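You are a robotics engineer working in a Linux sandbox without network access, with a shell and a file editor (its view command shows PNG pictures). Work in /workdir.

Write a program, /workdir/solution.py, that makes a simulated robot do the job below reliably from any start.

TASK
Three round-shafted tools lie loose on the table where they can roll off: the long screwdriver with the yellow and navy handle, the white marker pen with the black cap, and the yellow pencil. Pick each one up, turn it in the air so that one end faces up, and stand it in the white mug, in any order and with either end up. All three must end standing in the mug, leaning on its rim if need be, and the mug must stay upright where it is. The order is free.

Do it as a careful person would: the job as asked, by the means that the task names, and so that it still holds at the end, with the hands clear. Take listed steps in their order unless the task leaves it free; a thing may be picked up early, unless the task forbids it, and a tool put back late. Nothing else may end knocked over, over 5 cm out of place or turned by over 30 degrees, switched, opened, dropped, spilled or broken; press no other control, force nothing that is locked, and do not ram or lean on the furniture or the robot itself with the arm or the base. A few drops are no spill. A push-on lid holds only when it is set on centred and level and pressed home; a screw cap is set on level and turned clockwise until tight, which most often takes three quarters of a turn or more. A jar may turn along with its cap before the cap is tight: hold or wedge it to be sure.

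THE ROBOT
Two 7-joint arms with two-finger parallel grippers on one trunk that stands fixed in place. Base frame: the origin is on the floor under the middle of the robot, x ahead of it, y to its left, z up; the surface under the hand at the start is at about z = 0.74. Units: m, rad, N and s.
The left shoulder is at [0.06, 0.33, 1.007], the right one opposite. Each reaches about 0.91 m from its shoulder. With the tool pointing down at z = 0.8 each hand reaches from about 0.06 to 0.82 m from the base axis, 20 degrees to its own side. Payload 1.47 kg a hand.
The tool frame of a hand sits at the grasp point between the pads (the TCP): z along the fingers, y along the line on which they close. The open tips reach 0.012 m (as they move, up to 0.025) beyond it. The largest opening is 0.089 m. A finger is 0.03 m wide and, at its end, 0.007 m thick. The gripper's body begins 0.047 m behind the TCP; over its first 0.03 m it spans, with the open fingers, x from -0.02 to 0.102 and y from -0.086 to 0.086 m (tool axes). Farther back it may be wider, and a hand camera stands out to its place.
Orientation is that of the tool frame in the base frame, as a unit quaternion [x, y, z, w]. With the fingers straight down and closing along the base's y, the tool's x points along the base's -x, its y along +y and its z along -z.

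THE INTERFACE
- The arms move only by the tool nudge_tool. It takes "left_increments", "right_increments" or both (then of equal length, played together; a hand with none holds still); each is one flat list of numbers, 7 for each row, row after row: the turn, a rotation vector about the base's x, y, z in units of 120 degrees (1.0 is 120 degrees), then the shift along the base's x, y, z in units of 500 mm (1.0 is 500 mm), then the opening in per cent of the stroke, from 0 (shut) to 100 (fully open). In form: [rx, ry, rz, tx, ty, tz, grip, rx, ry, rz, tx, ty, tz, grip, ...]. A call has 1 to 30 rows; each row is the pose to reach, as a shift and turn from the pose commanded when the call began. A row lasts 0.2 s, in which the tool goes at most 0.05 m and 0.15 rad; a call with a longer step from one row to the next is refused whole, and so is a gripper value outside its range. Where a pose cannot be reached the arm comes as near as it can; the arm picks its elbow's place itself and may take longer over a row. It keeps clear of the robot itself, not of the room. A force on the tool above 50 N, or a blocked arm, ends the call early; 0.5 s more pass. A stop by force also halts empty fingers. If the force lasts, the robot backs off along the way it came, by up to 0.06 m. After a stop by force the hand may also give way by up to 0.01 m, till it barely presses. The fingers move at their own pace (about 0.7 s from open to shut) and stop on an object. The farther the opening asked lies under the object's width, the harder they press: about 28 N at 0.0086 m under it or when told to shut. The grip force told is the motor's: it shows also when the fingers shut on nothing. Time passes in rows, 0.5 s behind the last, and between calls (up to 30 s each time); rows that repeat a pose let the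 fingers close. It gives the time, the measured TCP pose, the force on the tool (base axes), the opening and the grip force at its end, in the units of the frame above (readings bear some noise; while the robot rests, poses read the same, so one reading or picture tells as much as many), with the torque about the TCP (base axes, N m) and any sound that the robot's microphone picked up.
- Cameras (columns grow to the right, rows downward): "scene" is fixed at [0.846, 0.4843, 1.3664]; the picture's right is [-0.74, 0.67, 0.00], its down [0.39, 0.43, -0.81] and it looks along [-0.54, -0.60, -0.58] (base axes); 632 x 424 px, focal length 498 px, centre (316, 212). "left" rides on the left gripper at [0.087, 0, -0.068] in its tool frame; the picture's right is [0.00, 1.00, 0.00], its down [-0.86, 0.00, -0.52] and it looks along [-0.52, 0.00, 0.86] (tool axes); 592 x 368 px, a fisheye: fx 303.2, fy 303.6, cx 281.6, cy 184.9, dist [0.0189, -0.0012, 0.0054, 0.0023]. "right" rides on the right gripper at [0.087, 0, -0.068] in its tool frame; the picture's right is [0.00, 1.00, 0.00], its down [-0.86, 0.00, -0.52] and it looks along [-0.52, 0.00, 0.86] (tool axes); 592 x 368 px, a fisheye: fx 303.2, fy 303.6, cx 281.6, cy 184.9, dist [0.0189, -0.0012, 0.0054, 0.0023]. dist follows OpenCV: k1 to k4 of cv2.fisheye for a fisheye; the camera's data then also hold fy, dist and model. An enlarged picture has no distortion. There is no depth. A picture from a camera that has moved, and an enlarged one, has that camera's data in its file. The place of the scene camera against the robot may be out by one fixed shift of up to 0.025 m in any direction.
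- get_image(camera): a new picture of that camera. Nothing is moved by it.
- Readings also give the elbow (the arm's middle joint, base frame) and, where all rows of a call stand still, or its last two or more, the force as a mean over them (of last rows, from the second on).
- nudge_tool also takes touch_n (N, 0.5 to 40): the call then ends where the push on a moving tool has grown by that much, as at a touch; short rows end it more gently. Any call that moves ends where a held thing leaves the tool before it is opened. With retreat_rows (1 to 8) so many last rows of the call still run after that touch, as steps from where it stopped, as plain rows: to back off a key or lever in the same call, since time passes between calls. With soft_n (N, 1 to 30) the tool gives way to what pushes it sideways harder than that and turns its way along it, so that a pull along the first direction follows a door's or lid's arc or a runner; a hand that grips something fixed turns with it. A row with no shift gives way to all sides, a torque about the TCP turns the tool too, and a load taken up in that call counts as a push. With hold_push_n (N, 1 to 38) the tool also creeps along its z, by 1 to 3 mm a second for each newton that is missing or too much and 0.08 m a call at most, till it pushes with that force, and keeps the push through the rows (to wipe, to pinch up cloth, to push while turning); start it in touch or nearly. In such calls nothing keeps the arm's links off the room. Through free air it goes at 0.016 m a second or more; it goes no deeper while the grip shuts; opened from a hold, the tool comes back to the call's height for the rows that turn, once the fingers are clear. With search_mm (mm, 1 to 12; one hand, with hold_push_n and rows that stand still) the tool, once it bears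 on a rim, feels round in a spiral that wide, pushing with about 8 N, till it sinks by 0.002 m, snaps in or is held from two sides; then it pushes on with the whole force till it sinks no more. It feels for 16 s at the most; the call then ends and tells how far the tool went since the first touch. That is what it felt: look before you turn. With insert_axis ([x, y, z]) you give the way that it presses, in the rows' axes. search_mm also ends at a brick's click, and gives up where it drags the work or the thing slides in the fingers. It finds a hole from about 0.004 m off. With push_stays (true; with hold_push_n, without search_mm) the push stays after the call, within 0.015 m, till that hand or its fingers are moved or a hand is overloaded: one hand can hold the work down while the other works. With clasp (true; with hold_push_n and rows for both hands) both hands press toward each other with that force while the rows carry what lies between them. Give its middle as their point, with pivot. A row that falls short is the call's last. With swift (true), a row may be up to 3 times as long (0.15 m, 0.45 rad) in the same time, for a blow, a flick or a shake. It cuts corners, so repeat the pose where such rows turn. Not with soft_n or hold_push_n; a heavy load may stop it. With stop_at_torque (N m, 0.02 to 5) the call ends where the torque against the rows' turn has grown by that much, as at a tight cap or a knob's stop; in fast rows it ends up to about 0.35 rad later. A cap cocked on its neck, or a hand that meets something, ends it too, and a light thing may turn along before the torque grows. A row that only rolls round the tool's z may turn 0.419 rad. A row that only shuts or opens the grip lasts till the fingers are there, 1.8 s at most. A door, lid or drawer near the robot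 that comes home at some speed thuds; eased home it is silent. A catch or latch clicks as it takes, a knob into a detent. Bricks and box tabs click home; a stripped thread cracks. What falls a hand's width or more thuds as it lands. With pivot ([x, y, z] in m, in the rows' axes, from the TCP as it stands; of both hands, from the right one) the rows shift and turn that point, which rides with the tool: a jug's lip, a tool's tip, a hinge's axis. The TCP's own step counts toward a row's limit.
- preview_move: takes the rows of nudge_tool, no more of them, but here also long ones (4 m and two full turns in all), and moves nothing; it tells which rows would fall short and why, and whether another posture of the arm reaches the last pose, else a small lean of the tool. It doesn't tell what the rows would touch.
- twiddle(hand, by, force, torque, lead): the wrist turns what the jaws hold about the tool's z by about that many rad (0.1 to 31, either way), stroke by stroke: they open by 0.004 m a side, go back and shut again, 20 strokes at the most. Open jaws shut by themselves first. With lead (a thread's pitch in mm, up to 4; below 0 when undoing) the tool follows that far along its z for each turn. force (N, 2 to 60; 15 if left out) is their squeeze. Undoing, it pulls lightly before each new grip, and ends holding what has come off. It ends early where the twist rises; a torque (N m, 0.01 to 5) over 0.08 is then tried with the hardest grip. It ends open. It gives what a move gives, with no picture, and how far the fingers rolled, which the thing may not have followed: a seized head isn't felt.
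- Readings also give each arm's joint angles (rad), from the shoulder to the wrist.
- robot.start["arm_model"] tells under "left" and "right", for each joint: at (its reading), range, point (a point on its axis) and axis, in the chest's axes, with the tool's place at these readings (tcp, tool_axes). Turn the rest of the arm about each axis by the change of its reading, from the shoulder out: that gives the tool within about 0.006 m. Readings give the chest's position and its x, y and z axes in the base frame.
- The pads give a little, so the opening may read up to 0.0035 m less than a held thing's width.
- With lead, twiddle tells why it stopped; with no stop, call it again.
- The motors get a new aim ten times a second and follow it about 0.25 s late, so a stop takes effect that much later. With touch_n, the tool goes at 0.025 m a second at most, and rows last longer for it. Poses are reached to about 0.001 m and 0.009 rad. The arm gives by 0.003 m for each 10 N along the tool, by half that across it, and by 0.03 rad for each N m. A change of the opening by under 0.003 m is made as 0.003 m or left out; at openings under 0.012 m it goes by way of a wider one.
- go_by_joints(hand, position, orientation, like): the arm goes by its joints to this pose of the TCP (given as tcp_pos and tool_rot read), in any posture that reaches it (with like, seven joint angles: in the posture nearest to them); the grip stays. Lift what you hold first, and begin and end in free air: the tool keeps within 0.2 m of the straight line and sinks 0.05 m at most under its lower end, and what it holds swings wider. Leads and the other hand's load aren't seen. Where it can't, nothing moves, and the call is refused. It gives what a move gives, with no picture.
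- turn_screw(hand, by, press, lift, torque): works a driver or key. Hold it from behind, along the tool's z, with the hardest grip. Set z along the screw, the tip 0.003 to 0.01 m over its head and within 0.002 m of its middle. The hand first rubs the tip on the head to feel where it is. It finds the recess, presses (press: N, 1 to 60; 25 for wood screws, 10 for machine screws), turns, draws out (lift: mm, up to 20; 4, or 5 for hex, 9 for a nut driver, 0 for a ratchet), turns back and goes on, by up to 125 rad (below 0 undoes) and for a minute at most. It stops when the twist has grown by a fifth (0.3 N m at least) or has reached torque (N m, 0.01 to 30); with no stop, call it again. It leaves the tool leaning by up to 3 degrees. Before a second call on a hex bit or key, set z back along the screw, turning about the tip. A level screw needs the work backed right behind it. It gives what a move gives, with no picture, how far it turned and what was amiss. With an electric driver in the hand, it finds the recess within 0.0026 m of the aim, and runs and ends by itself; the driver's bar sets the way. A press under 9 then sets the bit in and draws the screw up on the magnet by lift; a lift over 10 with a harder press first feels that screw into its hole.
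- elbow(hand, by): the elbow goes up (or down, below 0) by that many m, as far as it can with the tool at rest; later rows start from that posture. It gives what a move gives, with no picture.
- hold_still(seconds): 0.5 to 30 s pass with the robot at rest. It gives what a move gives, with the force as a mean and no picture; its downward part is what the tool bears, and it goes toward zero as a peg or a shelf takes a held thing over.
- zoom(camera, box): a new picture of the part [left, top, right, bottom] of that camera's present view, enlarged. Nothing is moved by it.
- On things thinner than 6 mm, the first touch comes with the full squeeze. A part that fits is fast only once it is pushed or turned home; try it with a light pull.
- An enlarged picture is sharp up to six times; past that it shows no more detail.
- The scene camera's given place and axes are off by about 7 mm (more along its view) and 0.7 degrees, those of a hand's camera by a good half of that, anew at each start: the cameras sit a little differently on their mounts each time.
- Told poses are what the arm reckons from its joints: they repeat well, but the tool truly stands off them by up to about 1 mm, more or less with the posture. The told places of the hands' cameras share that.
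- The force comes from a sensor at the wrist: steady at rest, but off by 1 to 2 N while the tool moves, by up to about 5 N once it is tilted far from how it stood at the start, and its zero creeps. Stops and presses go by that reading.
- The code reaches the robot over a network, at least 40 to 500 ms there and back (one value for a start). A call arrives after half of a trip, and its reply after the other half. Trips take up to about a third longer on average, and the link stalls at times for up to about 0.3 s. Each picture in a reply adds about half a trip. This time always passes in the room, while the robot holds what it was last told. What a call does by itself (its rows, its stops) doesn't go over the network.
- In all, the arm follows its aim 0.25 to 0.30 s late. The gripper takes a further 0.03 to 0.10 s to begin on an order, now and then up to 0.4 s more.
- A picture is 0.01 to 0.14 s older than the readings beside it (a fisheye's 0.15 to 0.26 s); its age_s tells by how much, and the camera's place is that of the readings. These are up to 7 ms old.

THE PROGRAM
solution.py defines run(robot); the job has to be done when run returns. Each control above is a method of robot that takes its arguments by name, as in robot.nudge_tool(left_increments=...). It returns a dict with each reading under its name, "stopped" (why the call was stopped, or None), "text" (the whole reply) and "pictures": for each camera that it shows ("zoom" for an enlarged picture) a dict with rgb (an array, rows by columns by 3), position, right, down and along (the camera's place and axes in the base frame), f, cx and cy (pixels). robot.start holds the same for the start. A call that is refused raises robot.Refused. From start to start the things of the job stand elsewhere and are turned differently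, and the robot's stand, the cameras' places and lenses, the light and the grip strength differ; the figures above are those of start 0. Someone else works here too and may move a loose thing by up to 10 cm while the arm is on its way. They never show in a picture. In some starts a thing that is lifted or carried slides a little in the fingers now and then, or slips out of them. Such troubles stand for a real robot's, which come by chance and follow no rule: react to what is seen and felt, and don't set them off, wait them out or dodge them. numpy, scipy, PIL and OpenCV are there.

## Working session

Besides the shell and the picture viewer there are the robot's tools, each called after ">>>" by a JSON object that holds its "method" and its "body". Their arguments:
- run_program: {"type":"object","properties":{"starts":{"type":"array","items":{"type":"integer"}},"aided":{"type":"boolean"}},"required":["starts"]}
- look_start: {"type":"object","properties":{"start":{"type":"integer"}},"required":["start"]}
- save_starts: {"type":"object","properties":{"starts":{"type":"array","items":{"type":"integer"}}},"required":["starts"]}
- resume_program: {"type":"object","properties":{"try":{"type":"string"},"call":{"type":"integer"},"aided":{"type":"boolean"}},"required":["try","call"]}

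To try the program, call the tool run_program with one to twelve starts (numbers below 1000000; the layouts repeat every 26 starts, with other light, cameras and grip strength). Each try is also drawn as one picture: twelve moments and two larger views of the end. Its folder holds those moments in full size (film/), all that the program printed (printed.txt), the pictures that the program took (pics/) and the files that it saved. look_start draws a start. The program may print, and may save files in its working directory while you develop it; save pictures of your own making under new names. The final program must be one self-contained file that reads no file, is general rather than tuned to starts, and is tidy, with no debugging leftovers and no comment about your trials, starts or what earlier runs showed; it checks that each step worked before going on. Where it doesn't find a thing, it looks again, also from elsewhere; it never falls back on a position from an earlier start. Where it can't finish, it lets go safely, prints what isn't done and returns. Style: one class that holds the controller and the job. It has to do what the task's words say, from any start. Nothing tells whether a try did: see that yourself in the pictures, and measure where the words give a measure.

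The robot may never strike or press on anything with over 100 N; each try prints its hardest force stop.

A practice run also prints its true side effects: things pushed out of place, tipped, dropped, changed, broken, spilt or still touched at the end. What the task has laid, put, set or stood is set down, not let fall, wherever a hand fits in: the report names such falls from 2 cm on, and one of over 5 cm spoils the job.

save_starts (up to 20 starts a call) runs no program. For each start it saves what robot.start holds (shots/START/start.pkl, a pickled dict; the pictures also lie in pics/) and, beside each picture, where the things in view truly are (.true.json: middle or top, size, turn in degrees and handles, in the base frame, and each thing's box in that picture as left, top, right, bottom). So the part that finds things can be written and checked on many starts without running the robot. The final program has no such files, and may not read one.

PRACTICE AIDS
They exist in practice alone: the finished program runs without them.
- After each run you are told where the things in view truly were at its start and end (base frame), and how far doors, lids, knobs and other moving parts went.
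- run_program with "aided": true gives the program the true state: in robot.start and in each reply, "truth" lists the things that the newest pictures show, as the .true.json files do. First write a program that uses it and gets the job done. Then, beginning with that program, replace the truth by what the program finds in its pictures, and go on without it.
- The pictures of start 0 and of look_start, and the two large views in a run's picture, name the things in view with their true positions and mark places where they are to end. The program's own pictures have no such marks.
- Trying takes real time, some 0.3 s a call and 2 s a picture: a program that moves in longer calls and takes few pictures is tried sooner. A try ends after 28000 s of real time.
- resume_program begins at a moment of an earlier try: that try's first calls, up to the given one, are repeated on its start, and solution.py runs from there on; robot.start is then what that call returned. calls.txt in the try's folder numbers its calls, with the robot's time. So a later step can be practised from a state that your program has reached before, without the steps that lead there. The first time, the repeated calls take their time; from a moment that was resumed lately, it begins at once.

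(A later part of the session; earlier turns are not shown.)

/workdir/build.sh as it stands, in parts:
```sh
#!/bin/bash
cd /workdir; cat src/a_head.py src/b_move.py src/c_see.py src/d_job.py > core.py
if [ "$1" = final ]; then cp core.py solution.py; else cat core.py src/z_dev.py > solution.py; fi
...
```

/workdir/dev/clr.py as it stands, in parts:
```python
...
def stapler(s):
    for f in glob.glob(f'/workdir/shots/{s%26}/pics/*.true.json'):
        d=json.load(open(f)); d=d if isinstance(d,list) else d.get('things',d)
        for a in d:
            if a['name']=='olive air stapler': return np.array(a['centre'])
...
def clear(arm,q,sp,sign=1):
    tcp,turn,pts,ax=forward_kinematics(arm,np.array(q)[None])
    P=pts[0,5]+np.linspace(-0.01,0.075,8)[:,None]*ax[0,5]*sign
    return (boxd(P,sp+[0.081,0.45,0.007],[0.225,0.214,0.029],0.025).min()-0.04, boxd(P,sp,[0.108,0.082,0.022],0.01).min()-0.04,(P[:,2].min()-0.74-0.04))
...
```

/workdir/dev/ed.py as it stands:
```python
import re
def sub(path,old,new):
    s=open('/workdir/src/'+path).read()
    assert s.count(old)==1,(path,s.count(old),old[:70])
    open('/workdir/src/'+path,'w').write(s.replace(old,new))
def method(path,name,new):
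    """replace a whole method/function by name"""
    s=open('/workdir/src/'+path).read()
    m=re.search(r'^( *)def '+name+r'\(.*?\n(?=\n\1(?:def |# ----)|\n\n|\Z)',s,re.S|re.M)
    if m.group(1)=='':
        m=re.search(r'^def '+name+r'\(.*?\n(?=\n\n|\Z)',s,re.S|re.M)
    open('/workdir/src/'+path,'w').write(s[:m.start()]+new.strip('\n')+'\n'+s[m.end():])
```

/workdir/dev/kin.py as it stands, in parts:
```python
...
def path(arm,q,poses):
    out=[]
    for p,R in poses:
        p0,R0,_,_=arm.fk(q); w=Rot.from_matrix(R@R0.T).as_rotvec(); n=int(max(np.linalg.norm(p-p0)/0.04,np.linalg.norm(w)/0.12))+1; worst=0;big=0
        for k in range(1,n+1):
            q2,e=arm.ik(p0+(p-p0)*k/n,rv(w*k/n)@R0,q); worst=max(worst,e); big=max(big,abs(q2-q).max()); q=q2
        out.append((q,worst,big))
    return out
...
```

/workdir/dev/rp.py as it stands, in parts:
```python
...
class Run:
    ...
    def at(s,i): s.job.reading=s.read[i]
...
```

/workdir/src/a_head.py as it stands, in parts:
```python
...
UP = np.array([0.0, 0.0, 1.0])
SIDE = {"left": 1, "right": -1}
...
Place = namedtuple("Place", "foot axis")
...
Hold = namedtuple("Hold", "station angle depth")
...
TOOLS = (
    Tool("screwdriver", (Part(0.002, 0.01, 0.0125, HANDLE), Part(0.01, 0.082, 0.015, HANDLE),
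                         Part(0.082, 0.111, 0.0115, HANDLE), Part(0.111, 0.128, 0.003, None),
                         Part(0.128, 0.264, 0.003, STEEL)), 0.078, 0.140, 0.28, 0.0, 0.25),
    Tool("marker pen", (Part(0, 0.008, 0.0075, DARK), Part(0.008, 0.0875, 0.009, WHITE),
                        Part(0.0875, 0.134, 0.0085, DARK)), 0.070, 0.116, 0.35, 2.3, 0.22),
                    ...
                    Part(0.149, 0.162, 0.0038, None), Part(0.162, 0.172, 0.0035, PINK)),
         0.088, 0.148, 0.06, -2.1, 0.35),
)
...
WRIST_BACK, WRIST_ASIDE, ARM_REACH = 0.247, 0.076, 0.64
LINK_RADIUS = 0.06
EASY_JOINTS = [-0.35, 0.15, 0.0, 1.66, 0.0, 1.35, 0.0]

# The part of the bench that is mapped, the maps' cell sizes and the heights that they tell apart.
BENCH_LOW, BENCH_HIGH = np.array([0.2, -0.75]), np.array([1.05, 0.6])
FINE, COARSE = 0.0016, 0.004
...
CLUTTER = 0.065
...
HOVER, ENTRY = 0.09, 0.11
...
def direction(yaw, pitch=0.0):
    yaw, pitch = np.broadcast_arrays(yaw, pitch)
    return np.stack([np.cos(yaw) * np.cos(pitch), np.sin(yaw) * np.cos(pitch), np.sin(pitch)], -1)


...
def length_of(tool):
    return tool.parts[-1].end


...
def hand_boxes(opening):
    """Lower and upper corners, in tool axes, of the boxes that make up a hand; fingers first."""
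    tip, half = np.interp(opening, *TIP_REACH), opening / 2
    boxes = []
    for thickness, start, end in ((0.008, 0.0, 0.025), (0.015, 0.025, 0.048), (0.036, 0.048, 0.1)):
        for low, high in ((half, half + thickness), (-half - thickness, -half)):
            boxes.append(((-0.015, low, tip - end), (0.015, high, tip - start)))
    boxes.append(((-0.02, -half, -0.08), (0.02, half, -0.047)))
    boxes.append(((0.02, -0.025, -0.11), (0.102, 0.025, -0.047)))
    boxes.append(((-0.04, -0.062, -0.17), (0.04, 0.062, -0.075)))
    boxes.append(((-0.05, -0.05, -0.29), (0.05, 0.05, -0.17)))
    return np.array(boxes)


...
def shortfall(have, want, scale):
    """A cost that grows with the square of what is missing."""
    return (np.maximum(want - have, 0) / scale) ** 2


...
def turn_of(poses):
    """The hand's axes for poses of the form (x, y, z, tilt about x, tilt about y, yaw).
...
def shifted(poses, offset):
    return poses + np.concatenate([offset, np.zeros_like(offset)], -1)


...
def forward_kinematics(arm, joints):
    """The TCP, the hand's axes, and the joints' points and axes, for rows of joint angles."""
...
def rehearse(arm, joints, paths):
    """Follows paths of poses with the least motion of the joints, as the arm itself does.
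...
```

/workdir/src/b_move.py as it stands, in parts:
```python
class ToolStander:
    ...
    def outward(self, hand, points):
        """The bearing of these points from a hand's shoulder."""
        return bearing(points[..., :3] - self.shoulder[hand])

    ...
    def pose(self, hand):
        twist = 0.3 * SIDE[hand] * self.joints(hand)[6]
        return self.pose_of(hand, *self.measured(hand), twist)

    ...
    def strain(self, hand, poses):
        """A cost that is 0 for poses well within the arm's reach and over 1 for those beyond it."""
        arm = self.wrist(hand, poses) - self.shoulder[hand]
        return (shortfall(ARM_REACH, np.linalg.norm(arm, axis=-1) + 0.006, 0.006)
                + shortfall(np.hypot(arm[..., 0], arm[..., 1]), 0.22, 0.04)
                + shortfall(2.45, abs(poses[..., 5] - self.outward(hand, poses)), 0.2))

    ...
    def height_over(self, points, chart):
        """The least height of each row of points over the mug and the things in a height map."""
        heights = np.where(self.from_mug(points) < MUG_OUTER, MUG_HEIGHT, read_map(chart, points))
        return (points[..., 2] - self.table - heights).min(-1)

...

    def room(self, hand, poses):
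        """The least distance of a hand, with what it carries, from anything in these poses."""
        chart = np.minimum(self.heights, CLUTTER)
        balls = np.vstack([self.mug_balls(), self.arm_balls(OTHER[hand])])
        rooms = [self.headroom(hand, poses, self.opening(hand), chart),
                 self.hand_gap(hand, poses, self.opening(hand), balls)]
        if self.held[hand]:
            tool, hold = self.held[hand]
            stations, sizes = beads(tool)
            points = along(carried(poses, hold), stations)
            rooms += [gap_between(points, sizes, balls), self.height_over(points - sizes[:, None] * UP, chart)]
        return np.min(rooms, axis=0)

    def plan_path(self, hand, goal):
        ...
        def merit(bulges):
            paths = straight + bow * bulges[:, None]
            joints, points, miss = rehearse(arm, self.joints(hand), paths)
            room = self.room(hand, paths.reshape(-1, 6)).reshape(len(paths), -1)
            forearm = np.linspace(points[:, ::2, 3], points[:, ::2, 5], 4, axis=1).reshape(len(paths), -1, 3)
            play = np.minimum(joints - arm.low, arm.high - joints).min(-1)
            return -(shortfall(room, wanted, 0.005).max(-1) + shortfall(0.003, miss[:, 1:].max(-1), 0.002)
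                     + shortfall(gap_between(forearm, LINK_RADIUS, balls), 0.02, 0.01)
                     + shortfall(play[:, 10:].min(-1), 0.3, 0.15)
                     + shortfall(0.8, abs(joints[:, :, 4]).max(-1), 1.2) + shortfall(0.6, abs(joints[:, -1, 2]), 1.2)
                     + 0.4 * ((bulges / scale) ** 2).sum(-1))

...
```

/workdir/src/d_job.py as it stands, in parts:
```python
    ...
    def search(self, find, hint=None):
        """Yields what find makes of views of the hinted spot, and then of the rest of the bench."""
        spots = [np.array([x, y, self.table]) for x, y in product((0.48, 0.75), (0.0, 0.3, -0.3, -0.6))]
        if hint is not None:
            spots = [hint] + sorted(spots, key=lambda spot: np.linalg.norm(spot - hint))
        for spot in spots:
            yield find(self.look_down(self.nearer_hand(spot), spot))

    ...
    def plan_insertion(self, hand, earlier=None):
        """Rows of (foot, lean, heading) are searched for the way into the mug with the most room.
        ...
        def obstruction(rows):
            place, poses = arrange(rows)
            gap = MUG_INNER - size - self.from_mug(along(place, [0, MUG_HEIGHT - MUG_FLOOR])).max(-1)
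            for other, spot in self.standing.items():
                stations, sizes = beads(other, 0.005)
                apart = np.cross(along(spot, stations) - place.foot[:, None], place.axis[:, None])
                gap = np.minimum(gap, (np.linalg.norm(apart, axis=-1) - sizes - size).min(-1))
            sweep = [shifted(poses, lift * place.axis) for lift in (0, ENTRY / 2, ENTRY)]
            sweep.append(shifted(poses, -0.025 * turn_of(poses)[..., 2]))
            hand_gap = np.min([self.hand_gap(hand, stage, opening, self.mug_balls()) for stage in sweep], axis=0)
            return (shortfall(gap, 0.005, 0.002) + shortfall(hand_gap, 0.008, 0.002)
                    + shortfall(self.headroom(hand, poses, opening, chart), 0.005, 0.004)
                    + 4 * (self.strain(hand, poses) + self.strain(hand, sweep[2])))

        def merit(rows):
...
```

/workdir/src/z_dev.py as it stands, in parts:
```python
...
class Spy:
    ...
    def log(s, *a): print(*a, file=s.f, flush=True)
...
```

View /workdir/dev/o.png

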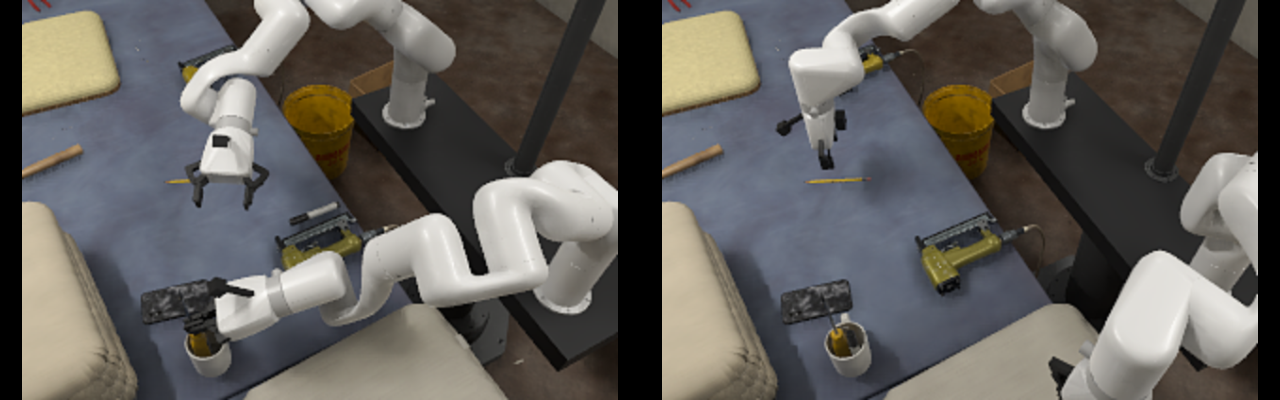

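```bash
cd /workdir; python3 - <<'E'
import sys; sys.path.insert(0,'dev')
from ed import *
sub('a_head.py','0.088, 0.148, 0.06, -2.1, 0.35)','0.088, 0.148, 0.22, -2.1, 0.35)')
sub('a_head.py','''LINK_RADIUS = 0.06
''','''LINK_RADIUS = 0.06
# The wrist's housing: stations along its joint's axis, towards the arm's own side, and its radius.
HOUSING, HOUSING_RADIUS = np.array([-0.01, 0.02, 0.05, 0.075]), 0.04
''')
sub('a_head.py','''    boxes.append(((-0.04, -0.062, -0.17), (0.04, 0.062, -0.075)))
''','''    boxes.append(((-0.068, -0.02, -0.116), (-0.04, 0.02, -0.07)))
    boxes.append(((-0.04, -0.062, -0.17), (0.04, 0.062, -0.075)))
''')
sub('b_move.py','''    def room(self, hand, poses):''','''    def wrist_headroom(self, hand, joints):
        """The height of the wrist's housing over the things on the bench, for paths of joint angles."""
        _, _, points, axes = forward_kinematics(self.arms[hand], joints.reshape(-1, 7))
        housing = points[:, 5:6] + SIDE[hand] * HOUSING[:, None] * axes[:, 5:6]
        chart = cv2.dilate(np.minimum(self.heights, CLUTTER), np.ones((int(2 * HOUSING_RADIUS / COARSE),) * 2))
        return self.height_over(housing - HOUSING_RADIUS * UP, chart).reshape(len(joints), -1)

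    def room(self, hand, poses):''')
sub('b_move.py','''            room = self.room(hand, paths.reshape(-1, 6)).reshape(len(paths), -1)
''','''            room = np.minimum(self.room(hand, paths.reshape(-1, 6)).reshape(len(paths), -1),
                              self.wrist_headroom(hand, joints))
''')
sub('d_job.py','''            return (shortfall(gap, 0.005, 0.002) + shortfall(hand_gap, 0.008, 0.002)
                    + shortfall(self.headroom(hand, poses, opening, chart), 0.005, 0.004)
                    + 4 * (self.strain(hand, poses) + self.strain(hand, sweep[2])))
''','''            way = [(self.pose(hand) + sweep[2]) / 2, sweep[2], poses, sweep[3]]
            joints, _, _ = rehearse(self.arms[hand], self.joints(hand), np.stack(way, 1))
            headroom = np.minimum(self.headroom(hand, poses, opening, chart), self.wrist_headroom(hand, joints).min(-1))
            return (shortfall(gap, 0.005, 0.002) + shortfall(hand_gap, 0.008, 0.002) + shortfall(headroom, 0.015, 0.006)
                    + 4 * (self.strain(hand, poses) + self.strain(hand, sweep[2])))
''')
E
./build.sh
cat > dev/ins.py <<'E'
"""offline: replan the insertions of recorded runs, report wrist clearance"""
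import sys,re,time; sys.path.insert(0,'/workdir/dev')
from rp import *
import clr
np.set_printoptions(precision=3)
lean=float(sys.argv[1])
for d in sorted(sum([glob.glob('/workdir/runs/'+g) for g in sys.argv[2:]],[])):
    n=d.split('/')[-1]; r=Run(n); j=r.job; sp=clr.stapler(int(n.split('start')[-1]))
    call=0; out=[]; first=True
    for l in open(d+'/log.txt'):
        m=re.match(r'\s+#(\d+)',l)
        if m: call=int(m.group(1))
        nums=lambda s: np.array([float(x) for x in s.split()])
        if l.startswith('find_mug') and 'None' not in l[:16] and (j.mug is None or first): j.mug=nums(re.search(r'\[(.*?)\]',l).group(1))
        if l.startswith('> pick'): tool=[t for t in TOOLS if t.name in l][0]; first=True
        if l.startswith('find_standing') and 'None' not in l:
            t=[t for t in TOOLS if t.name in l][0]; c=nums(re.search(r'c=\[(.*?)\]',l).group(1)); a=direction(*np.radians([float(re.search(k+r'=(\S+)',l).group(1)) for k in (' yaw',' el')]))
            j.standing[t]=Place(c-a*length_of(t)/2,a)
        if l.startswith('measure_hold') and first:
            first=False; h=nums(re.search(r'\[(.*?)\]',l).group(1))
            if tool.name=='pencil': h[1]+=lean
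            r.at(call); j.held['left']=tool,Hold(*h); t0=time.time()
            opt=j.optimise; S=[]
            j.optimise=lambda *a,**k:(lambda o:(S.append(o[1]),o)[1])(opt(*a,**k))
            try: row,pose,axis=j.plan_insertion('left')
            except RuntimeError as e: out.append(f'{tool.name[0]} FAIL'); continue
            finally: j.optimise=opt
            dt=time.time()-t0
            way=np.vstack([np.linspace(j.pose('left'),shifted(pose,ENTRY*axis),8),np.linspace(shifted(pose,ENTRY*axis),shifted(pose,-0.004*axis),5),shifted(pose,-0.05*turn_of(pose)[:,2])])
            q,_,miss=rehearse(j.arms['left'],j.joints('left'),way[None])
            c=np.min([clr.clear(j.arms['left'],x,sp) for x in q[0]],0)*1000
            out.append(f"{tool.name[0]} m={S[0]:.2f} lean={np.round(row[2:4],2)} sw={row[4]-j.outward('left',j.mug):.2f} clr={c[0]:.0f}/{c[1]:.0f} J6={q[0,:,5].min():.2f}")
    print(n[4:],' | '.join(out),f'{dt:.1f}s')
E
python3 dev/ins.py 0.15 '014*' '013*' '010_start7' '010_start10'
```

```text
1255 core.py
start10 s m=-0.00 lean=[0. 0.] sw=0.00 clr=55/120 J6=-1.11 | m m=-0.03 lean=[ 0. -0.] sw=0.01 clr=74/164 J6=-0.91 | p m=-0.01 lean=[ 0.01 -0.05] sw=-0.01 clr=28/91 J6=-1.25 0.3s
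start7 s m=-0.00 lean=[ 0. -0.] sw=0.00 clr=44/117 J6=-0.88 | m m=-0.07 lean=[0.02 0.03] sw=0.03 clr=20/113 J6=-0.95 | p m=-0.00 lean=[0. 0.] sw=0.00 clr=21/87 J6=-1.07 0.3s
start0 s m=-0.00 lean=[0. 0.] sw=0.00 clr=58/153 J6=-1.14 | m m=-0.08 lean=[0.03 0.04] sw=0.00 clr=80/160 J6=-0.90 | p m=-0.07 lean=[-0.02 -0.11] sw=-0.05 clr=22/89 J6=-1.28 0.3s
start11 s m=-0.00 lean=[-0.  0.] sw=-0.01 clr=69/180 J6=-0.97 | m m=-0.16 lean=[ 0.01 -0.  ] sw=0.02 clr=25/116 J6=-0.88 | p m=-0.01 lean=[ 0.02 -0.04] sw=-0.01 clr=59/116 J6=-1.00 0.3s
start12 s m=-0.00 lean=[ 0. -0.] sw=0.00 clr=66/165 J6=-0.97 | m m=-0.00 lean=[ 0. -0.] sw=-0.00 clr=28/126 J6=-1.03 | p m=-0.00 lean=[ 0.01 -0.01] sw=0.02 clr=59/109 J6=-1.04 0.3s
start13 s m=-0.00 lean=[-0.  0.] sw=-0.00 clr=37/122 J6=-0.87 | m m=-0.15 lean=[0.02 0.06] sw=0.04 clr=44/159 J6=-0.92 | p m=-0.00 lean=[-0.  0.] sw=-0.00 clr=42/139 J6=-1.10 0.3s
start14 s m=-0.00 lean=[-0.  0.] sw=0.01 clr=60/111 J6=-0.93 | m m=-0.02 lean=[0.01 0.02] sw=0.00 clr=64/155 J6=-0.82 | p m=-0.00 lean=[ 0.01 -0.02] sw=0.02 clr=48/100 J6=-1.08 0.3s
start15 s m=-0.00 lean=[ 0. -0.] sw=-0.01 clr=56/136 J6=-0.87 | m m=-0.00 lean=[0. 0.] sw=-0.01 clr=47/158 J6=-0.89 | p m=-0.01 lean=[ 0.02 -0.04] sw=0.02 clr=49/95 J6=-0.98 0.3s
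start16 s m=-0.00 lean=[ 0. -0.] sw=0.01 clr=55/128 J6=-0.79 | m m=-0.00 lean=[ 0. -0.] sw=0.01 clr=50/138 J6=-0.78 | p m=-0.00 lean=[ 0.02 -0.02] sw=0.01 clr=69/160 J6=-0.92 0.3s
start9 s m=-0.00 lean=[ 0. -0.] sw=0.00 clr=47/99 J6=-0.80 | m m=-0.00 lean=[ 0. -0.] sw=0.00 clr=68/134 J6=-0.72 | p m=-0.00 lean=[ 0.01 -0.01] sw=0.00 clr=63/114 J6=-0.96 0.3s
start43 s m=-0.00 lean=[ 0. -0.] sw=-0.01 clr=83/128 J6=-0.89 | m m=-0.07 lean=[0.02 0.03] sw=-0.01 clr=44/133 J6=-1.06 | p m=-0.00 lean=[-0.  0.] sw=-0.00 clr=62/92 J6=-1.14 0.3s
start45 s m=-0.00 lean=[ 0. -0.] sw=0.00 clr=62/155 J6=-0.94 | m m=-0.01 lean=[ 0. -0.] sw=-0.02 clr=49/133 J6=-0.90 | p m=-0.01 lean=[ 0.01 -0.04] sw=0.02 clr=48/90 J6=-1.04 0.3s
start46 s m=-0.00 lean=[0. 0.] sw=0.00 clr=25/101 J6=-1.13 | m m=-0.22 lean=[ 0.02 -0.01] sw=-0.01 clr=16/113 J6=-1.13 | p m=-0.00 lean=[-0.   -0.02] sw=-0.01 clr=37/101 J6=-1.28 0.3s
start47 s m=-0.00 lean=[-0. -0.] sw=-0.00 clr=109/151 J6=-0.75 | m m=-0.00 lean=[0.   0.01] sw=0.01 clr=87/173 J6=-0.79 | p m=-0.00 lean=[ 0.02 -0.02] sw=0.03 clr=76/98 J6=-0.88 0.3s
start48 s m=-0.00 lean=[-0. -0.] sw=-0.00 clr=71/126 J6=-0.94 | m m=-0.00 lean=[-0.  0.] sw=0.00 clr=64/136 J6=-0.95 | p m=-0.00 lean=[ 0.01 -0.01] sw=0.00 clr=30/80 J6=-1.22 0.3s
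start49 s m=-0.00 lean=[0. 0.] sw=0.00 clr=32/98 J6=-0.80 | m m=-0.00 lean=[ 0.02 -0.01] sw=-0.02 clr=16/108 J6=-0.90 | p m=-0.04 lean=[-0.06  0.1 ] sw=0.11 clr=37/95 J6=-1.06 0.3s
start50 s m=-0.00 lean=[ 0. -0.] sw=-0.01 clr=80/212 J6=-0.94 | m m=-0.10 lean=[0.02 0.05] sw=0.00 clr=36/145 J6=-0.80 | p m=-0.00 lean=[-0.   -0.01] sw=-0.01 clr=39/139 J6=-1.08 0.3s
start51 s m=-0.00 lean=[0. 0.] sw=-0.01 clr=56/131 J6=-0.98 | m m=-0.20 lean=[ 0.01 -0.  ] sw=0.00 clr=53/151 J6=-0.97 | p m=-0.00 lean=[ 0. -0.] sw=-0.01 clr=56/103 J6=-1.11 0.3s
```

>>> {"method": "run_program", "body": {"starts": [59,62,72,74,75,57,58,70]}}

```text
start 59: the program ran to its end; ended at 289 s after 108 calls; force stops 0; side effects: none; picture: runs/016_start59/film.png
truly, at the start (base frame, m): marker pen middle [0.36, -0.115, 0.749], turned 0.0 degrees; mug middle [0.783, 0.153, 0.787], turned 90.0 degrees; pencil middle [0.564, -0.111, 0.744], turned -88.0 degrees; navy-striped screwdriver middle [0.473, 0.1, 0.755], turned -34.0 degrees; olive air stapler magazine slide middle [0.365, -0.06, 0.762], slid to 0.0 (shut 0.0, open 0.11); olive air stapler trigger middle [0.42, -0.02, 0.762], turned to -0.0 degrees (shut 0.0, open 14.0); olive air stapler middle [0.391, 0.0, 0.762], turned -89.0 degrees; olive air stapler hose coupler middle [0.265, 0.016, 0.762], turned -89.0 degrees; linen cover middle [0.472, 0.45, 0.779], its own corners [[0.241, 0.657, 0.751], [0.263, 0.22, 0.75], [0.697, 0.25, 0.742], [0.675, 0.672, 0.742]], 82% lying open
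truly, at the end (base frame, m): marker pen middle [0.772, 0.152, 0.814], turned -13.0 degrees; mug middle [0.783, 0.153, 0.787], turned 90.0 degrees; pencil middle [0.753, 0.127, 0.83], turned -16.0 degrees; navy-striped screwdriver middle [0.795, 0.129, 0.879], turned 87.0 degrees; linen cover middle [0.472, 0.45, 0.779], its own corners [[0.241, 0.657, 0.751], [0.263, 0.22, 0.75], [0.697, 0.25, 0.742], [0.675, 0.672, 0.742]], 82% lying open; spare seat pad middle [0.472, 0.45, 0.747], turned -87.0 degrees; yellow air stapler middle [0.383, -0.769, 0.762], turned -82.0 degrees; yellow air stapler trigger middle [0.414, -0.786, 0.762], turned to -0.0 degrees (shut 0.0, open 14.0)
truly, parts that move: olive air stapler magazine slide slides from 0 (shut) to 110 (open) mm: 0 at the start, 0 to 0 on the way, 0 at the end; olive air stapler trigger turns from 0 (shut) to 14 (open) degrees: -0 at the start, -0 to -0 on the way, -0 at the end; yellow air stapler trigger turns from 0 (shut) to 14 (open) degrees: -0 at the start, -0 to -0 on the way, -0 at the end

start 62: the program ran to its end; ended at 325 s after 122 calls; force stops 0; side effects: none; picture: runs/016_start62/film.png
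truly, at the start (base frame, m): marker pen middle [0.36, -0.115, 0.749], turned 0.0 degrees; mug middle [0.688, 0.12, 0.787], turned 0.0 degrees; pencil middle [0.703, -0.173, 0.744], turned 155.0 degrees; navy-striped screwdriver middle [0.473, 0.1, 0.755], turned -34.0 degrees; olive air stapler magazine slide middle [0.365, -0.06, 0.762], slid to 0.0 (shut 0.0, open 0.11); olive air stapler trigger middle [0.42, -0.02, 0.762], turned to -0.0 degrees (shut 0.0, open 14.0); olive air stapler middle [0.391, 0.0, 0.762], turned -89.0 degrees; olive air stapler hose coupler middle [0.265, 0.016, 0.762], turned -89.0 degrees
truly, at the end (base frame, m): marker pen middle [0.663, 0.137, 0.815], turned -22.0 degrees; mug middle [0.688, 0.12, 0.787], turned 0.0 degrees; pencil middle [0.672, 0.093, 0.823], turned 145.0 degrees; navy-striped screwdriver middle [0.681, 0.114, 0.879], turned 5.0 degrees; linen cover middle [0.472, 0.45, 0.779], its own corners [[0.241, 0.657, 0.751], [0.263, 0.22, 0.75], [0.697, 0.25, 0.742], [0.675, 0.672, 0.742]], 82% lying open; spare seat pad middle [0.472, 0.45, 0.747], turned -87.0 degrees; yellow air stapler middle [0.383, -0.769, 0.762], turned -82.0 degrees; yellow air stapler trigger middle [0.414, -0.786, 0.762], turned to -0.0 degrees (shut 0.0, open 14.0)
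truly, parts that move: olive air stapler magazine slide slides from 0 (shut) to 110 (open) mm: 0 at the start, 0 to 0 on the way, 0 at the end; olive air stapler trigger turns from 0 (shut) to 14 (open) degrees: -0 at the start, -0 to -0 on the way, -0 at the end; yellow air stapler trigger turns from 0 (shut) to 14 (open) degrees: -0 at the start, -0 to -0 on the way, -0 at the end

start 72: the program ran to its end; ended at 321 s after 122 calls; force stops 0; side effects: none; picture: runs/016_start72/film.png
truly, at the start (base frame, m): marker pen middle [0.36, -0.115, 0.749], turned 0.0 degrees; mug middle [0.688, 0.12, 0.787], turned 0.0 degrees; pencil middle [0.62, -0.281, 0.744], turned 117.0 degrees; navy-striped screwdriver middle [0.473, 0.1, 0.755], turned -34.0 degrees; olive air stapler magazine slide middle [0.365, -0.06, 0.762], slid to 0.0 (shut 0.0, open 0.11); olive air stapler trigger middle [0.42, -0.02, 0.762], turned to -0.0 degrees (shut 0.0, open 14.0); olive air stapler middle [0.391, 0.0, 0.762], turned -89.0 degrees; olive air stapler hose coupler middle [0.265, 0.016, 0.762], turned -89.0 degrees; linen cover middle [0.472, 0.45, 0.779], its own corners [[0.241, 0.657, 0.751], [0.263, 0.22, 0.75], [0.697, 0.25, 0.742], [0.675, 0.672, 0.742]], 82% lying open; spare seat pad middle [0.472, 0.45, 0.747], turned -87.0 degrees; linen tie middle [0.223, 0.333, 0.696], its own corners [[0.218, 0.347, 0.619], [0.221, 0.315, 0.62], [0.25, 0.319, 0.763], [0.249, 0.352, 0.762]], 28% lying open
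truly, at the end (base frame, m): marker pen middle [0.661, 0.136, 0.815], turned 2.0 degrees; mug middle [0.688, 0.12, 0.787], turned 0.0 degrees; pencil middle [0.671, 0.094, 0.822], turned 139.0 degrees; navy-striped screwdriver middle [0.683, 0.114, 0.879], turned 15.0 degrees; linen cover middle [0.472, 0.45, 0.779], its own corners [[0.241, 0.657, 0.751], [0.263, 0.22, 0.75], [0.697, 0.25, 0.742], [0.675, 0.672, 0.742]], 82% lying open; spare seat pad middle [0.472, 0.45, 0.747], turned -87.0 degrees; yellow air stapler middle [0.383, -0.769, 0.762], turned -82.0 degrees; yellow air stapler trigger middle [0.414, -0.786, 0.762], turned to -0.0 degrees (shut 0.0, open 14.0)
truly, parts that move: olive air stapler magazine slide slides from 0 (shut) to 110 (open) mm: 0 at the start, 0 to 0 on the way, 0 at the end; olive air stapler trigger turns from 0 (shut) to 14 (open) degrees: -0 at the start, -0 to -0 on the way, -0 at the end; yellow air stapler trigger turns from 0 (shut) to 14 (open) degrees: -0 at the start, -0 to -0 on the way, -0 at the end

start 74: the program ran to its end; ended at 344 s after 123 calls; force stops 0; side effects: none; picture: runs/016_start74/film.png
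truly, at the start (base frame, m): marker pen middle [0.41, -0.065, 0.749], turned 0.0 degrees; mug middle [0.738, 0.179, 0.787], turned -26.0 degrees; pencil middle [0.631, -0.302, 0.744], turned 107.0 degrees; navy-striped screwdriver middle [0.523, 0.15, 0.755], turned -34.0 degrees; olive air stapler magazine slide middle [0.415, -0.01, 0.762], slid to 0.0 (shut 0.0, open 0.11); olive air stapler trigger middle [0.47, 0.03, 0.762], turned to -0.0 degrees (shut 0.0, open 14.0); olive air stapler hose coupler middle [0.315, 0.066, 0.762], turned -89.0 degrees; olive air stapler middle [0.441, 0.05, 0.762], turned -89.0 degrees
truly, at the end (base frame, m): marker pen middle [0.713, 0.204, 0.814], turned -8.0 degrees; mug middle [0.738, 0.179, 0.787], turned -26.0 degrees; pencil middle [0.719, 0.164, 0.82], turned 123.0 degrees; navy-striped screwdriver middle [0.736, 0.183, 0.879], turned -3.0 degrees; linen cover middle [0.522, 0.5, 0.779], its own corners [[0.291, 0.707, 0.751], [0.313, 0.27, 0.75], [0.747, 0.3, 0.742], [0.725, 0.722, 0.742]], 82% lying open; spare seat pad middle [0.522, 0.5, 0.747], turned -87.0 degrees; yellow air stapler middle [0.433, -0.719, 0.762], turned -82.0 degrees; yellow air stapler trigger middle [0.464, -0.736, 0.762], turned to -0.0 degrees (shut 0.0, open 14.0); yellow air stapler magazine slide middle [0.414, -0.782, 0.762], slid to 0.0 (shut 0.0, open 0.11); yellow air stapler hose coupler middle [0.306, -0.718, 0.762], turned -82.0 degrees; backing strip middle [0.28, 0.465, 0.715], its own corners [[0.251, 0.651, 0.679], [0.296, 0.278, 0.67], [0.305, 0.279, 0.751], [0.285, 0.653, 0.751]], 44% lying open
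truly, parts that move: olive air stapler magazine slide slides from 0 (shut) to 110 (open) mm: 0 at the start, 0 to 0 on the way, 0 at the end; olive air stapler trigger turns from 0 (shut) to 14 (open) degrees: -0 at the start, -0 to -0 on the way, -0 at the end; yellow air stapler trigger turns from 0 (shut) to 14 (open) degrees: -0 at the start, -0 to -0 on the way, -0 at the end; yellow air stapler magazine slide slides from 0 (shut) to 110 (open) mm: 0 at the start, 0 to 0 on the way, 0 at the end

start 75: the program ran to its end; ended at 478 s after 179 calls; force stops 0; side effects: none; picture: runs/016_start75/film.png
truly, at the start (base frame, m): marker pen middle [0.46, -0.115, 0.749], turned 0.0 degrees; mug middle [0.813, 0.113, 0.787], turned -104.0 degrees; pencil middle [0.684, -0.355, 0.744], turned -23.0 degrees; navy-striped screwdriver middle [0.573, 0.1, 0.755], turned -34.0 degrees; olive air stapler hose coupler middle [0.365, 0.016, 0.762], turned -89.0 degrees; olive air stapler middle [0.491, 0.0, 0.762], turned -89.0 degrees; olive air stapler magazine slide middle [0.465, -0.06, 0.762], slid to 0.0 (shut 0.0, open 0.11); olive air stapler trigger middle [0.52, -0.02, 0.762], turned to -0.0 degrees (shut 0.0, open 14.0); linen tie middle [0.323, 0.333, 0.696], its own corners [[0.318, 0.347, 0.619], [0.321, 0.315, 0.62], [0.35, 0.319, 0.763], [0.349, 0.352, 0.762]], 28% lying open
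truly, at the end (base frame, m): marker pen middle [0.807, 0.144, 0.815], turned -16.0 degrees; mug middle [0.813, 0.113, 0.787], turned -104.0 degrees; pencil middle [0.811, 0.106, 0.823], turned 126.0 degrees; navy-striped screwdriver middle [0.827, 0.126, 0.879], turned -51.0 degrees; linen cover middle [0.572, 0.45, 0.779], its own corners [[0.341, 0.657, 0.751], [0.363, 0.22, 0.75], [0.797, 0.25, 0.742], [0.775, 0.672, 0.742]], 82% lying open; spare seat pad middle [0.572, 0.45, 0.747], turned -87.0 degrees; yellow air stapler middle [0.483, -0.769, 0.762], turned -82.0 degrees; yellow air stapler trigger middle [0.514, -0.786, 0.762], turned to -0.0 degrees (shut 0.0, open 14.0); backing strip middle [0.33, 0.415, 0.715], its own corners [[0.301, 0.601, 0.679], [0.346, 0.228, 0.67], [0.355, 0.229, 0.751], [0.335, 0.603, 0.751]], 44% lying open; yellow air stapler hose coupler middle [0.356, -0.768, 0.762], turned -82.0 degrees; yellow air stapler magazine slide middle [0.464, -0.832, 0.762], slid to 0.0 (shut 0.0, open 0.11); linen tie middle [0.323, 0.333, 0.696], its own corners [[0.318, 0.347, 0.619], [0.321, 0.315, 0.62], [0.35, 0.319, 0.763], [0.349, 0.352, 0.762]], 28% lying open
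truly, parts that move: olive air stapler magazine slide slides from 0 (shut) to 110 (open) mm: 0 at the start, 0 to 0 on the way, 0 at the end; olive air stapler trigger turns from 0 (shut) to 14 (open) degrees: -0 at the start, -0 to -0 on the way, -0 at the end; yellow air stapler trigger turns from 0 (shut) to 14 (open) degrees: -0 at the start, -0 to -0 on the way, -0 at the end; yellow air stapler magazine slide slides from 0 (shut) to 110 (open) mm: 0 at the start, 0 to 0 on the way, 0 at the end
A step failed: the screwdriver is no longer where it lay.
A step failed: the screwdriver is no longer where it lay.
A step failed: the screwdriver is no longer where it lay.
A step failed: the screwdriver is no longer where it lay.
A step failed: the screwdriver is no longer where it lay.
A step failed: the marker pen slipped out of the fingers.

start 57: the program ran to its end; ended at 314 s after 122 calls; force stops 0; side effects: none; picture: runs/016_start57/film.png
truly, at the start (base frame, m): marker pen middle [0.41, -0.165, 0.749], turned 0.0 degrees; mug middle [0.82, 0.077, 0.787], turned 24.0 degrees; pencil middle [0.709, -0.33, 0.744], turned -122.0 degrees; navy-striped screwdriver middle [0.523, 0.05, 0.755], turned -34.0 degrees; olive air stapler middle [0.441, -0.05, 0.762], turned -89.0 degrees; olive air stapler trigger middle [0.47, -0.07, 0.762], turned to -0.0 degrees (shut 0.0, open 14.0); olive air stapler hose coupler middle [0.315, -0.034, 0.762], turned -89.0 degrees; olive air stapler magazine slide middle [0.415, -0.11, 0.762], slid to 0.0 (shut 0.0, open 0.11); linen cover middle [0.522, 0.4, 0.779], its own corners [[0.291, 0.607, 0.751], [0.313, 0.17, 0.75], [0.747, 0.2, 0.742], [0.725, 0.622, 0.742]], 82% lying open;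 linen tie middle [0.273, 0.283, 0.696], its own corners [[0.268, 0.297, 0.619], [0.271, 0.265, 0.62], [0.3, 0.269, 0.763], [0.299, 0.302, 0.762]], 28% lying open
truly, at the end (base frame, m): marker pen middle [0.796, 0.087, 0.814], turned -14.0 degrees; mug middle [0.82, 0.077, 0.787], turned 24.0 degrees; pencil middle [0.782, 0.047, 0.833], turned 33.0 degrees; navy-striped screwdriver middle [0.817, 0.065, 0.879], turned 28.0 degrees; linen cover middle [0.522, 0.4, 0.779], its own corners [[0.291, 0.607, 0.751], [0.313, 0.17, 0.75], [0.747, 0.2, 0.742], [0.725, 0.622, 0.742]], 82% lying open; spare seat pad middle [0.522, 0.4, 0.747], turned -87.0 degrees; yellow air stapler middle [0.433, -0.819, 0.762], turned -82.0 degrees; yellow air stapler trigger middle [0.464, -0.836, 0.762], turned to -0.0 degrees (shut 0.0, open 14.0); backing strip middle [0.28, 0.365, 0.715], its own corners [[0.251, 0.551, 0.679], [0.296, 0.178, 0.67], [0.305, 0.179, 0.751], [0.285, 0.553, 0.751]], 44% lying open
truly, parts that move: olive air stapler trigger turns from 0 (shut) to 14 (open) degrees: -0 at the start, -0 to -0 on the way, -0 at the end; olive air stapler magazine slide slides from 0 (shut) to 110 (open) mm: 0 at the start, 0 to 0 on the way, 0 at the end; yellow air stapler trigger turns from 0 (shut) to 14 (open) degrees: -0 at the start, -0 to -0 on the way, -0 at the end

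start 58: the program ran to its end; ended at 335 s after 123 calls; force stops 0; side effects: none; picture: runs/016_start58/film.png
truly, at the start (base frame, m): marker pen middle [0.41, -0.165, 0.749], turned 0.0 degrees; mug middle [0.83, 0.071, 0.787], turned 18.0 degrees; pencil middle [0.778, -0.256, 0.744], turned 30.0 degrees; navy-striped screwdriver middle [0.523, 0.05, 0.755], turned -34.0 degrees; olive air stapler hose coupler middle [0.315, -0.034, 0.762], turned -89.0 degrees; olive air stapler magazine slide middle [0.415, -0.11, 0.762], slid to 0.0 (shut 0.0, open 0.11); olive air stapler middle [0.441, -0.05, 0.762], turned -89.0 degrees; olive air stapler trigger middle [0.47, -0.07, 0.762], turned to -0.0 degrees (shut 0.0, open 14.0); linen tie middle [0.273, 0.283, 0.696], its own corners [[0.268, 0.297, 0.619], [0.271, 0.265, 0.62], [0.3, 0.269, 0.763], [0.299, 0.302, 0.762]], 28% lying open; linen cover middle [0.522, 0.4, 0.779], its own corners [[0.291, 0.607, 0.751], [0.313, 0.17, 0.75], [0.747, 0.2, 0.742], [0.725, 0.622, 0.742]], 82% lying open; backing strip middle [0.28, 0.365, 0.715], its own corners [[0.251, 0.551, 0.679], [0.296, 0.178, 0.67], [0.305, 0.179, 0.751], [0.285, 0.553, 0.751]], 44% lying open
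truly, at the end (base frame, m): marker pen middle [0.81, 0.082, 0.814], turned -19.0 degrees; mug middle [0.83, 0.071, 0.787], turned 18.0 degrees; pencil middle [0.79, 0.045, 0.833], turned 35.0 degrees; navy-striped screwdriver middle [0.827, 0.06, 0.879], turned 22.0 degrees; linen cover middle [0.522, 0.4, 0.779], its own corners [[0.291, 0.607, 0.751], [0.313, 0.17, 0.75], [0.747, 0.2, 0.742], [0.725, 0.622, 0.742]], 82% lying open; spare seat pad middle [0.522, 0.4, 0.747], turned -87.0 degrees; yellow air stapler middle [0.433, -0.819, 0.762], turned -82.0 degrees; yellow air stapler trigger middle [0.464, -0.836, 0.762], turned to -0.0 degrees (shut 0.0, open 14.0); backing strip middle [0.28, 0.365, 0.715], its own corners [[0.251, 0.551, 0.679], [0.296, 0.178, 0.67], [0.305, 0.179, 0.751], [0.285, 0.553, 0.751]], 44% lying open
truly, parts that move: olive air stapler magazine slide slides from 0 (shut) to 110 (open) mm: 0 at the start, 0 to 0 on the way, 0 at the end; olive air stapler trigger turns from 0 (shut) to 14 (open) degrees: -0 at the start, -0 to -0 on the way, -0 at the end; yellow air stapler trigger turns from 0 (shut) to 14 (open) degrees: -0 at the start, -0 to -0 on the way, -0 at the end

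start 70: the program ran to its end; ended at 322 s after 122 calls; force stops 0; side effects: none; picture: runs/016_start70/film.png
truly, at the start (base frame, m): marker pen middle [0.36, -0.165, 0.749], turned 0.0 degrees; mug middle [0.788, 0.101, 0.787], turned 68.0 degrees; pencil middle [0.685, -0.288, 0.744], turned -76.0 degrees; navy-striped screwdriver middle [0.473, 0.05, 0.755], turned -34.0 degrees; olive air stapler magazine slide middle [0.365, -0.11, 0.762], slid to 0.0 (shut 0.0, open 0.11); olive air stapler trigger middle [0.42, -0.07, 0.762], turned to -0.0 degrees (shut 0.0, open 14.0); olive air stapler hose coupler middle [0.265, -0.034, 0.762], turned -89.0 degrees; olive air stapler middle [0.391, -0.05, 0.762], turned -89.0 degrees
truly, at the end (base frame, m): marker pen middle [0.774, 0.102, 0.814], turned -13.0 degrees; mug middle [0.788, 0.101, 0.787], turned 68.0 degrees; pencil middle [0.783, 0.06, 0.822], turned 142.0 degrees; navy-striped screwdriver middle [0.794, 0.08, 0.879], turned 51.0 degrees; linen cover middle [0.472, 0.4, 0.779], its own corners [[0.241, 0.607, 0.751], [0.263, 0.17, 0.75], [0.697, 0.2, 0.742], [0.675, 0.622, 0.742]], 82% lying open; spare seat pad middle [0.472, 0.4, 0.747], turned -87.0 degrees; yellow air stapler middle [0.383, -0.819, 0.762], turned -82.0 degrees; yellow air stapler trigger middle [0.414, -0.836, 0.762], turned to -0.0 degrees (shut 0.0, open 14.0)
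truly, parts that move: olive air stapler magazine slide slides from 0 (shut) to 110 (open) mm: 0 at the start, 0 to 0 on the way, 0 at the end; olive air stapler trigger turns from 0 (shut) to 14 (open) degrees: -0 at the start, -0 to -0 on the way, -0 at the end; yellow air stapler trigger turns from 0 (shut) to 14 (open) degrees: -0 at the start, -0 to -0 on the way, -0 at the end
```

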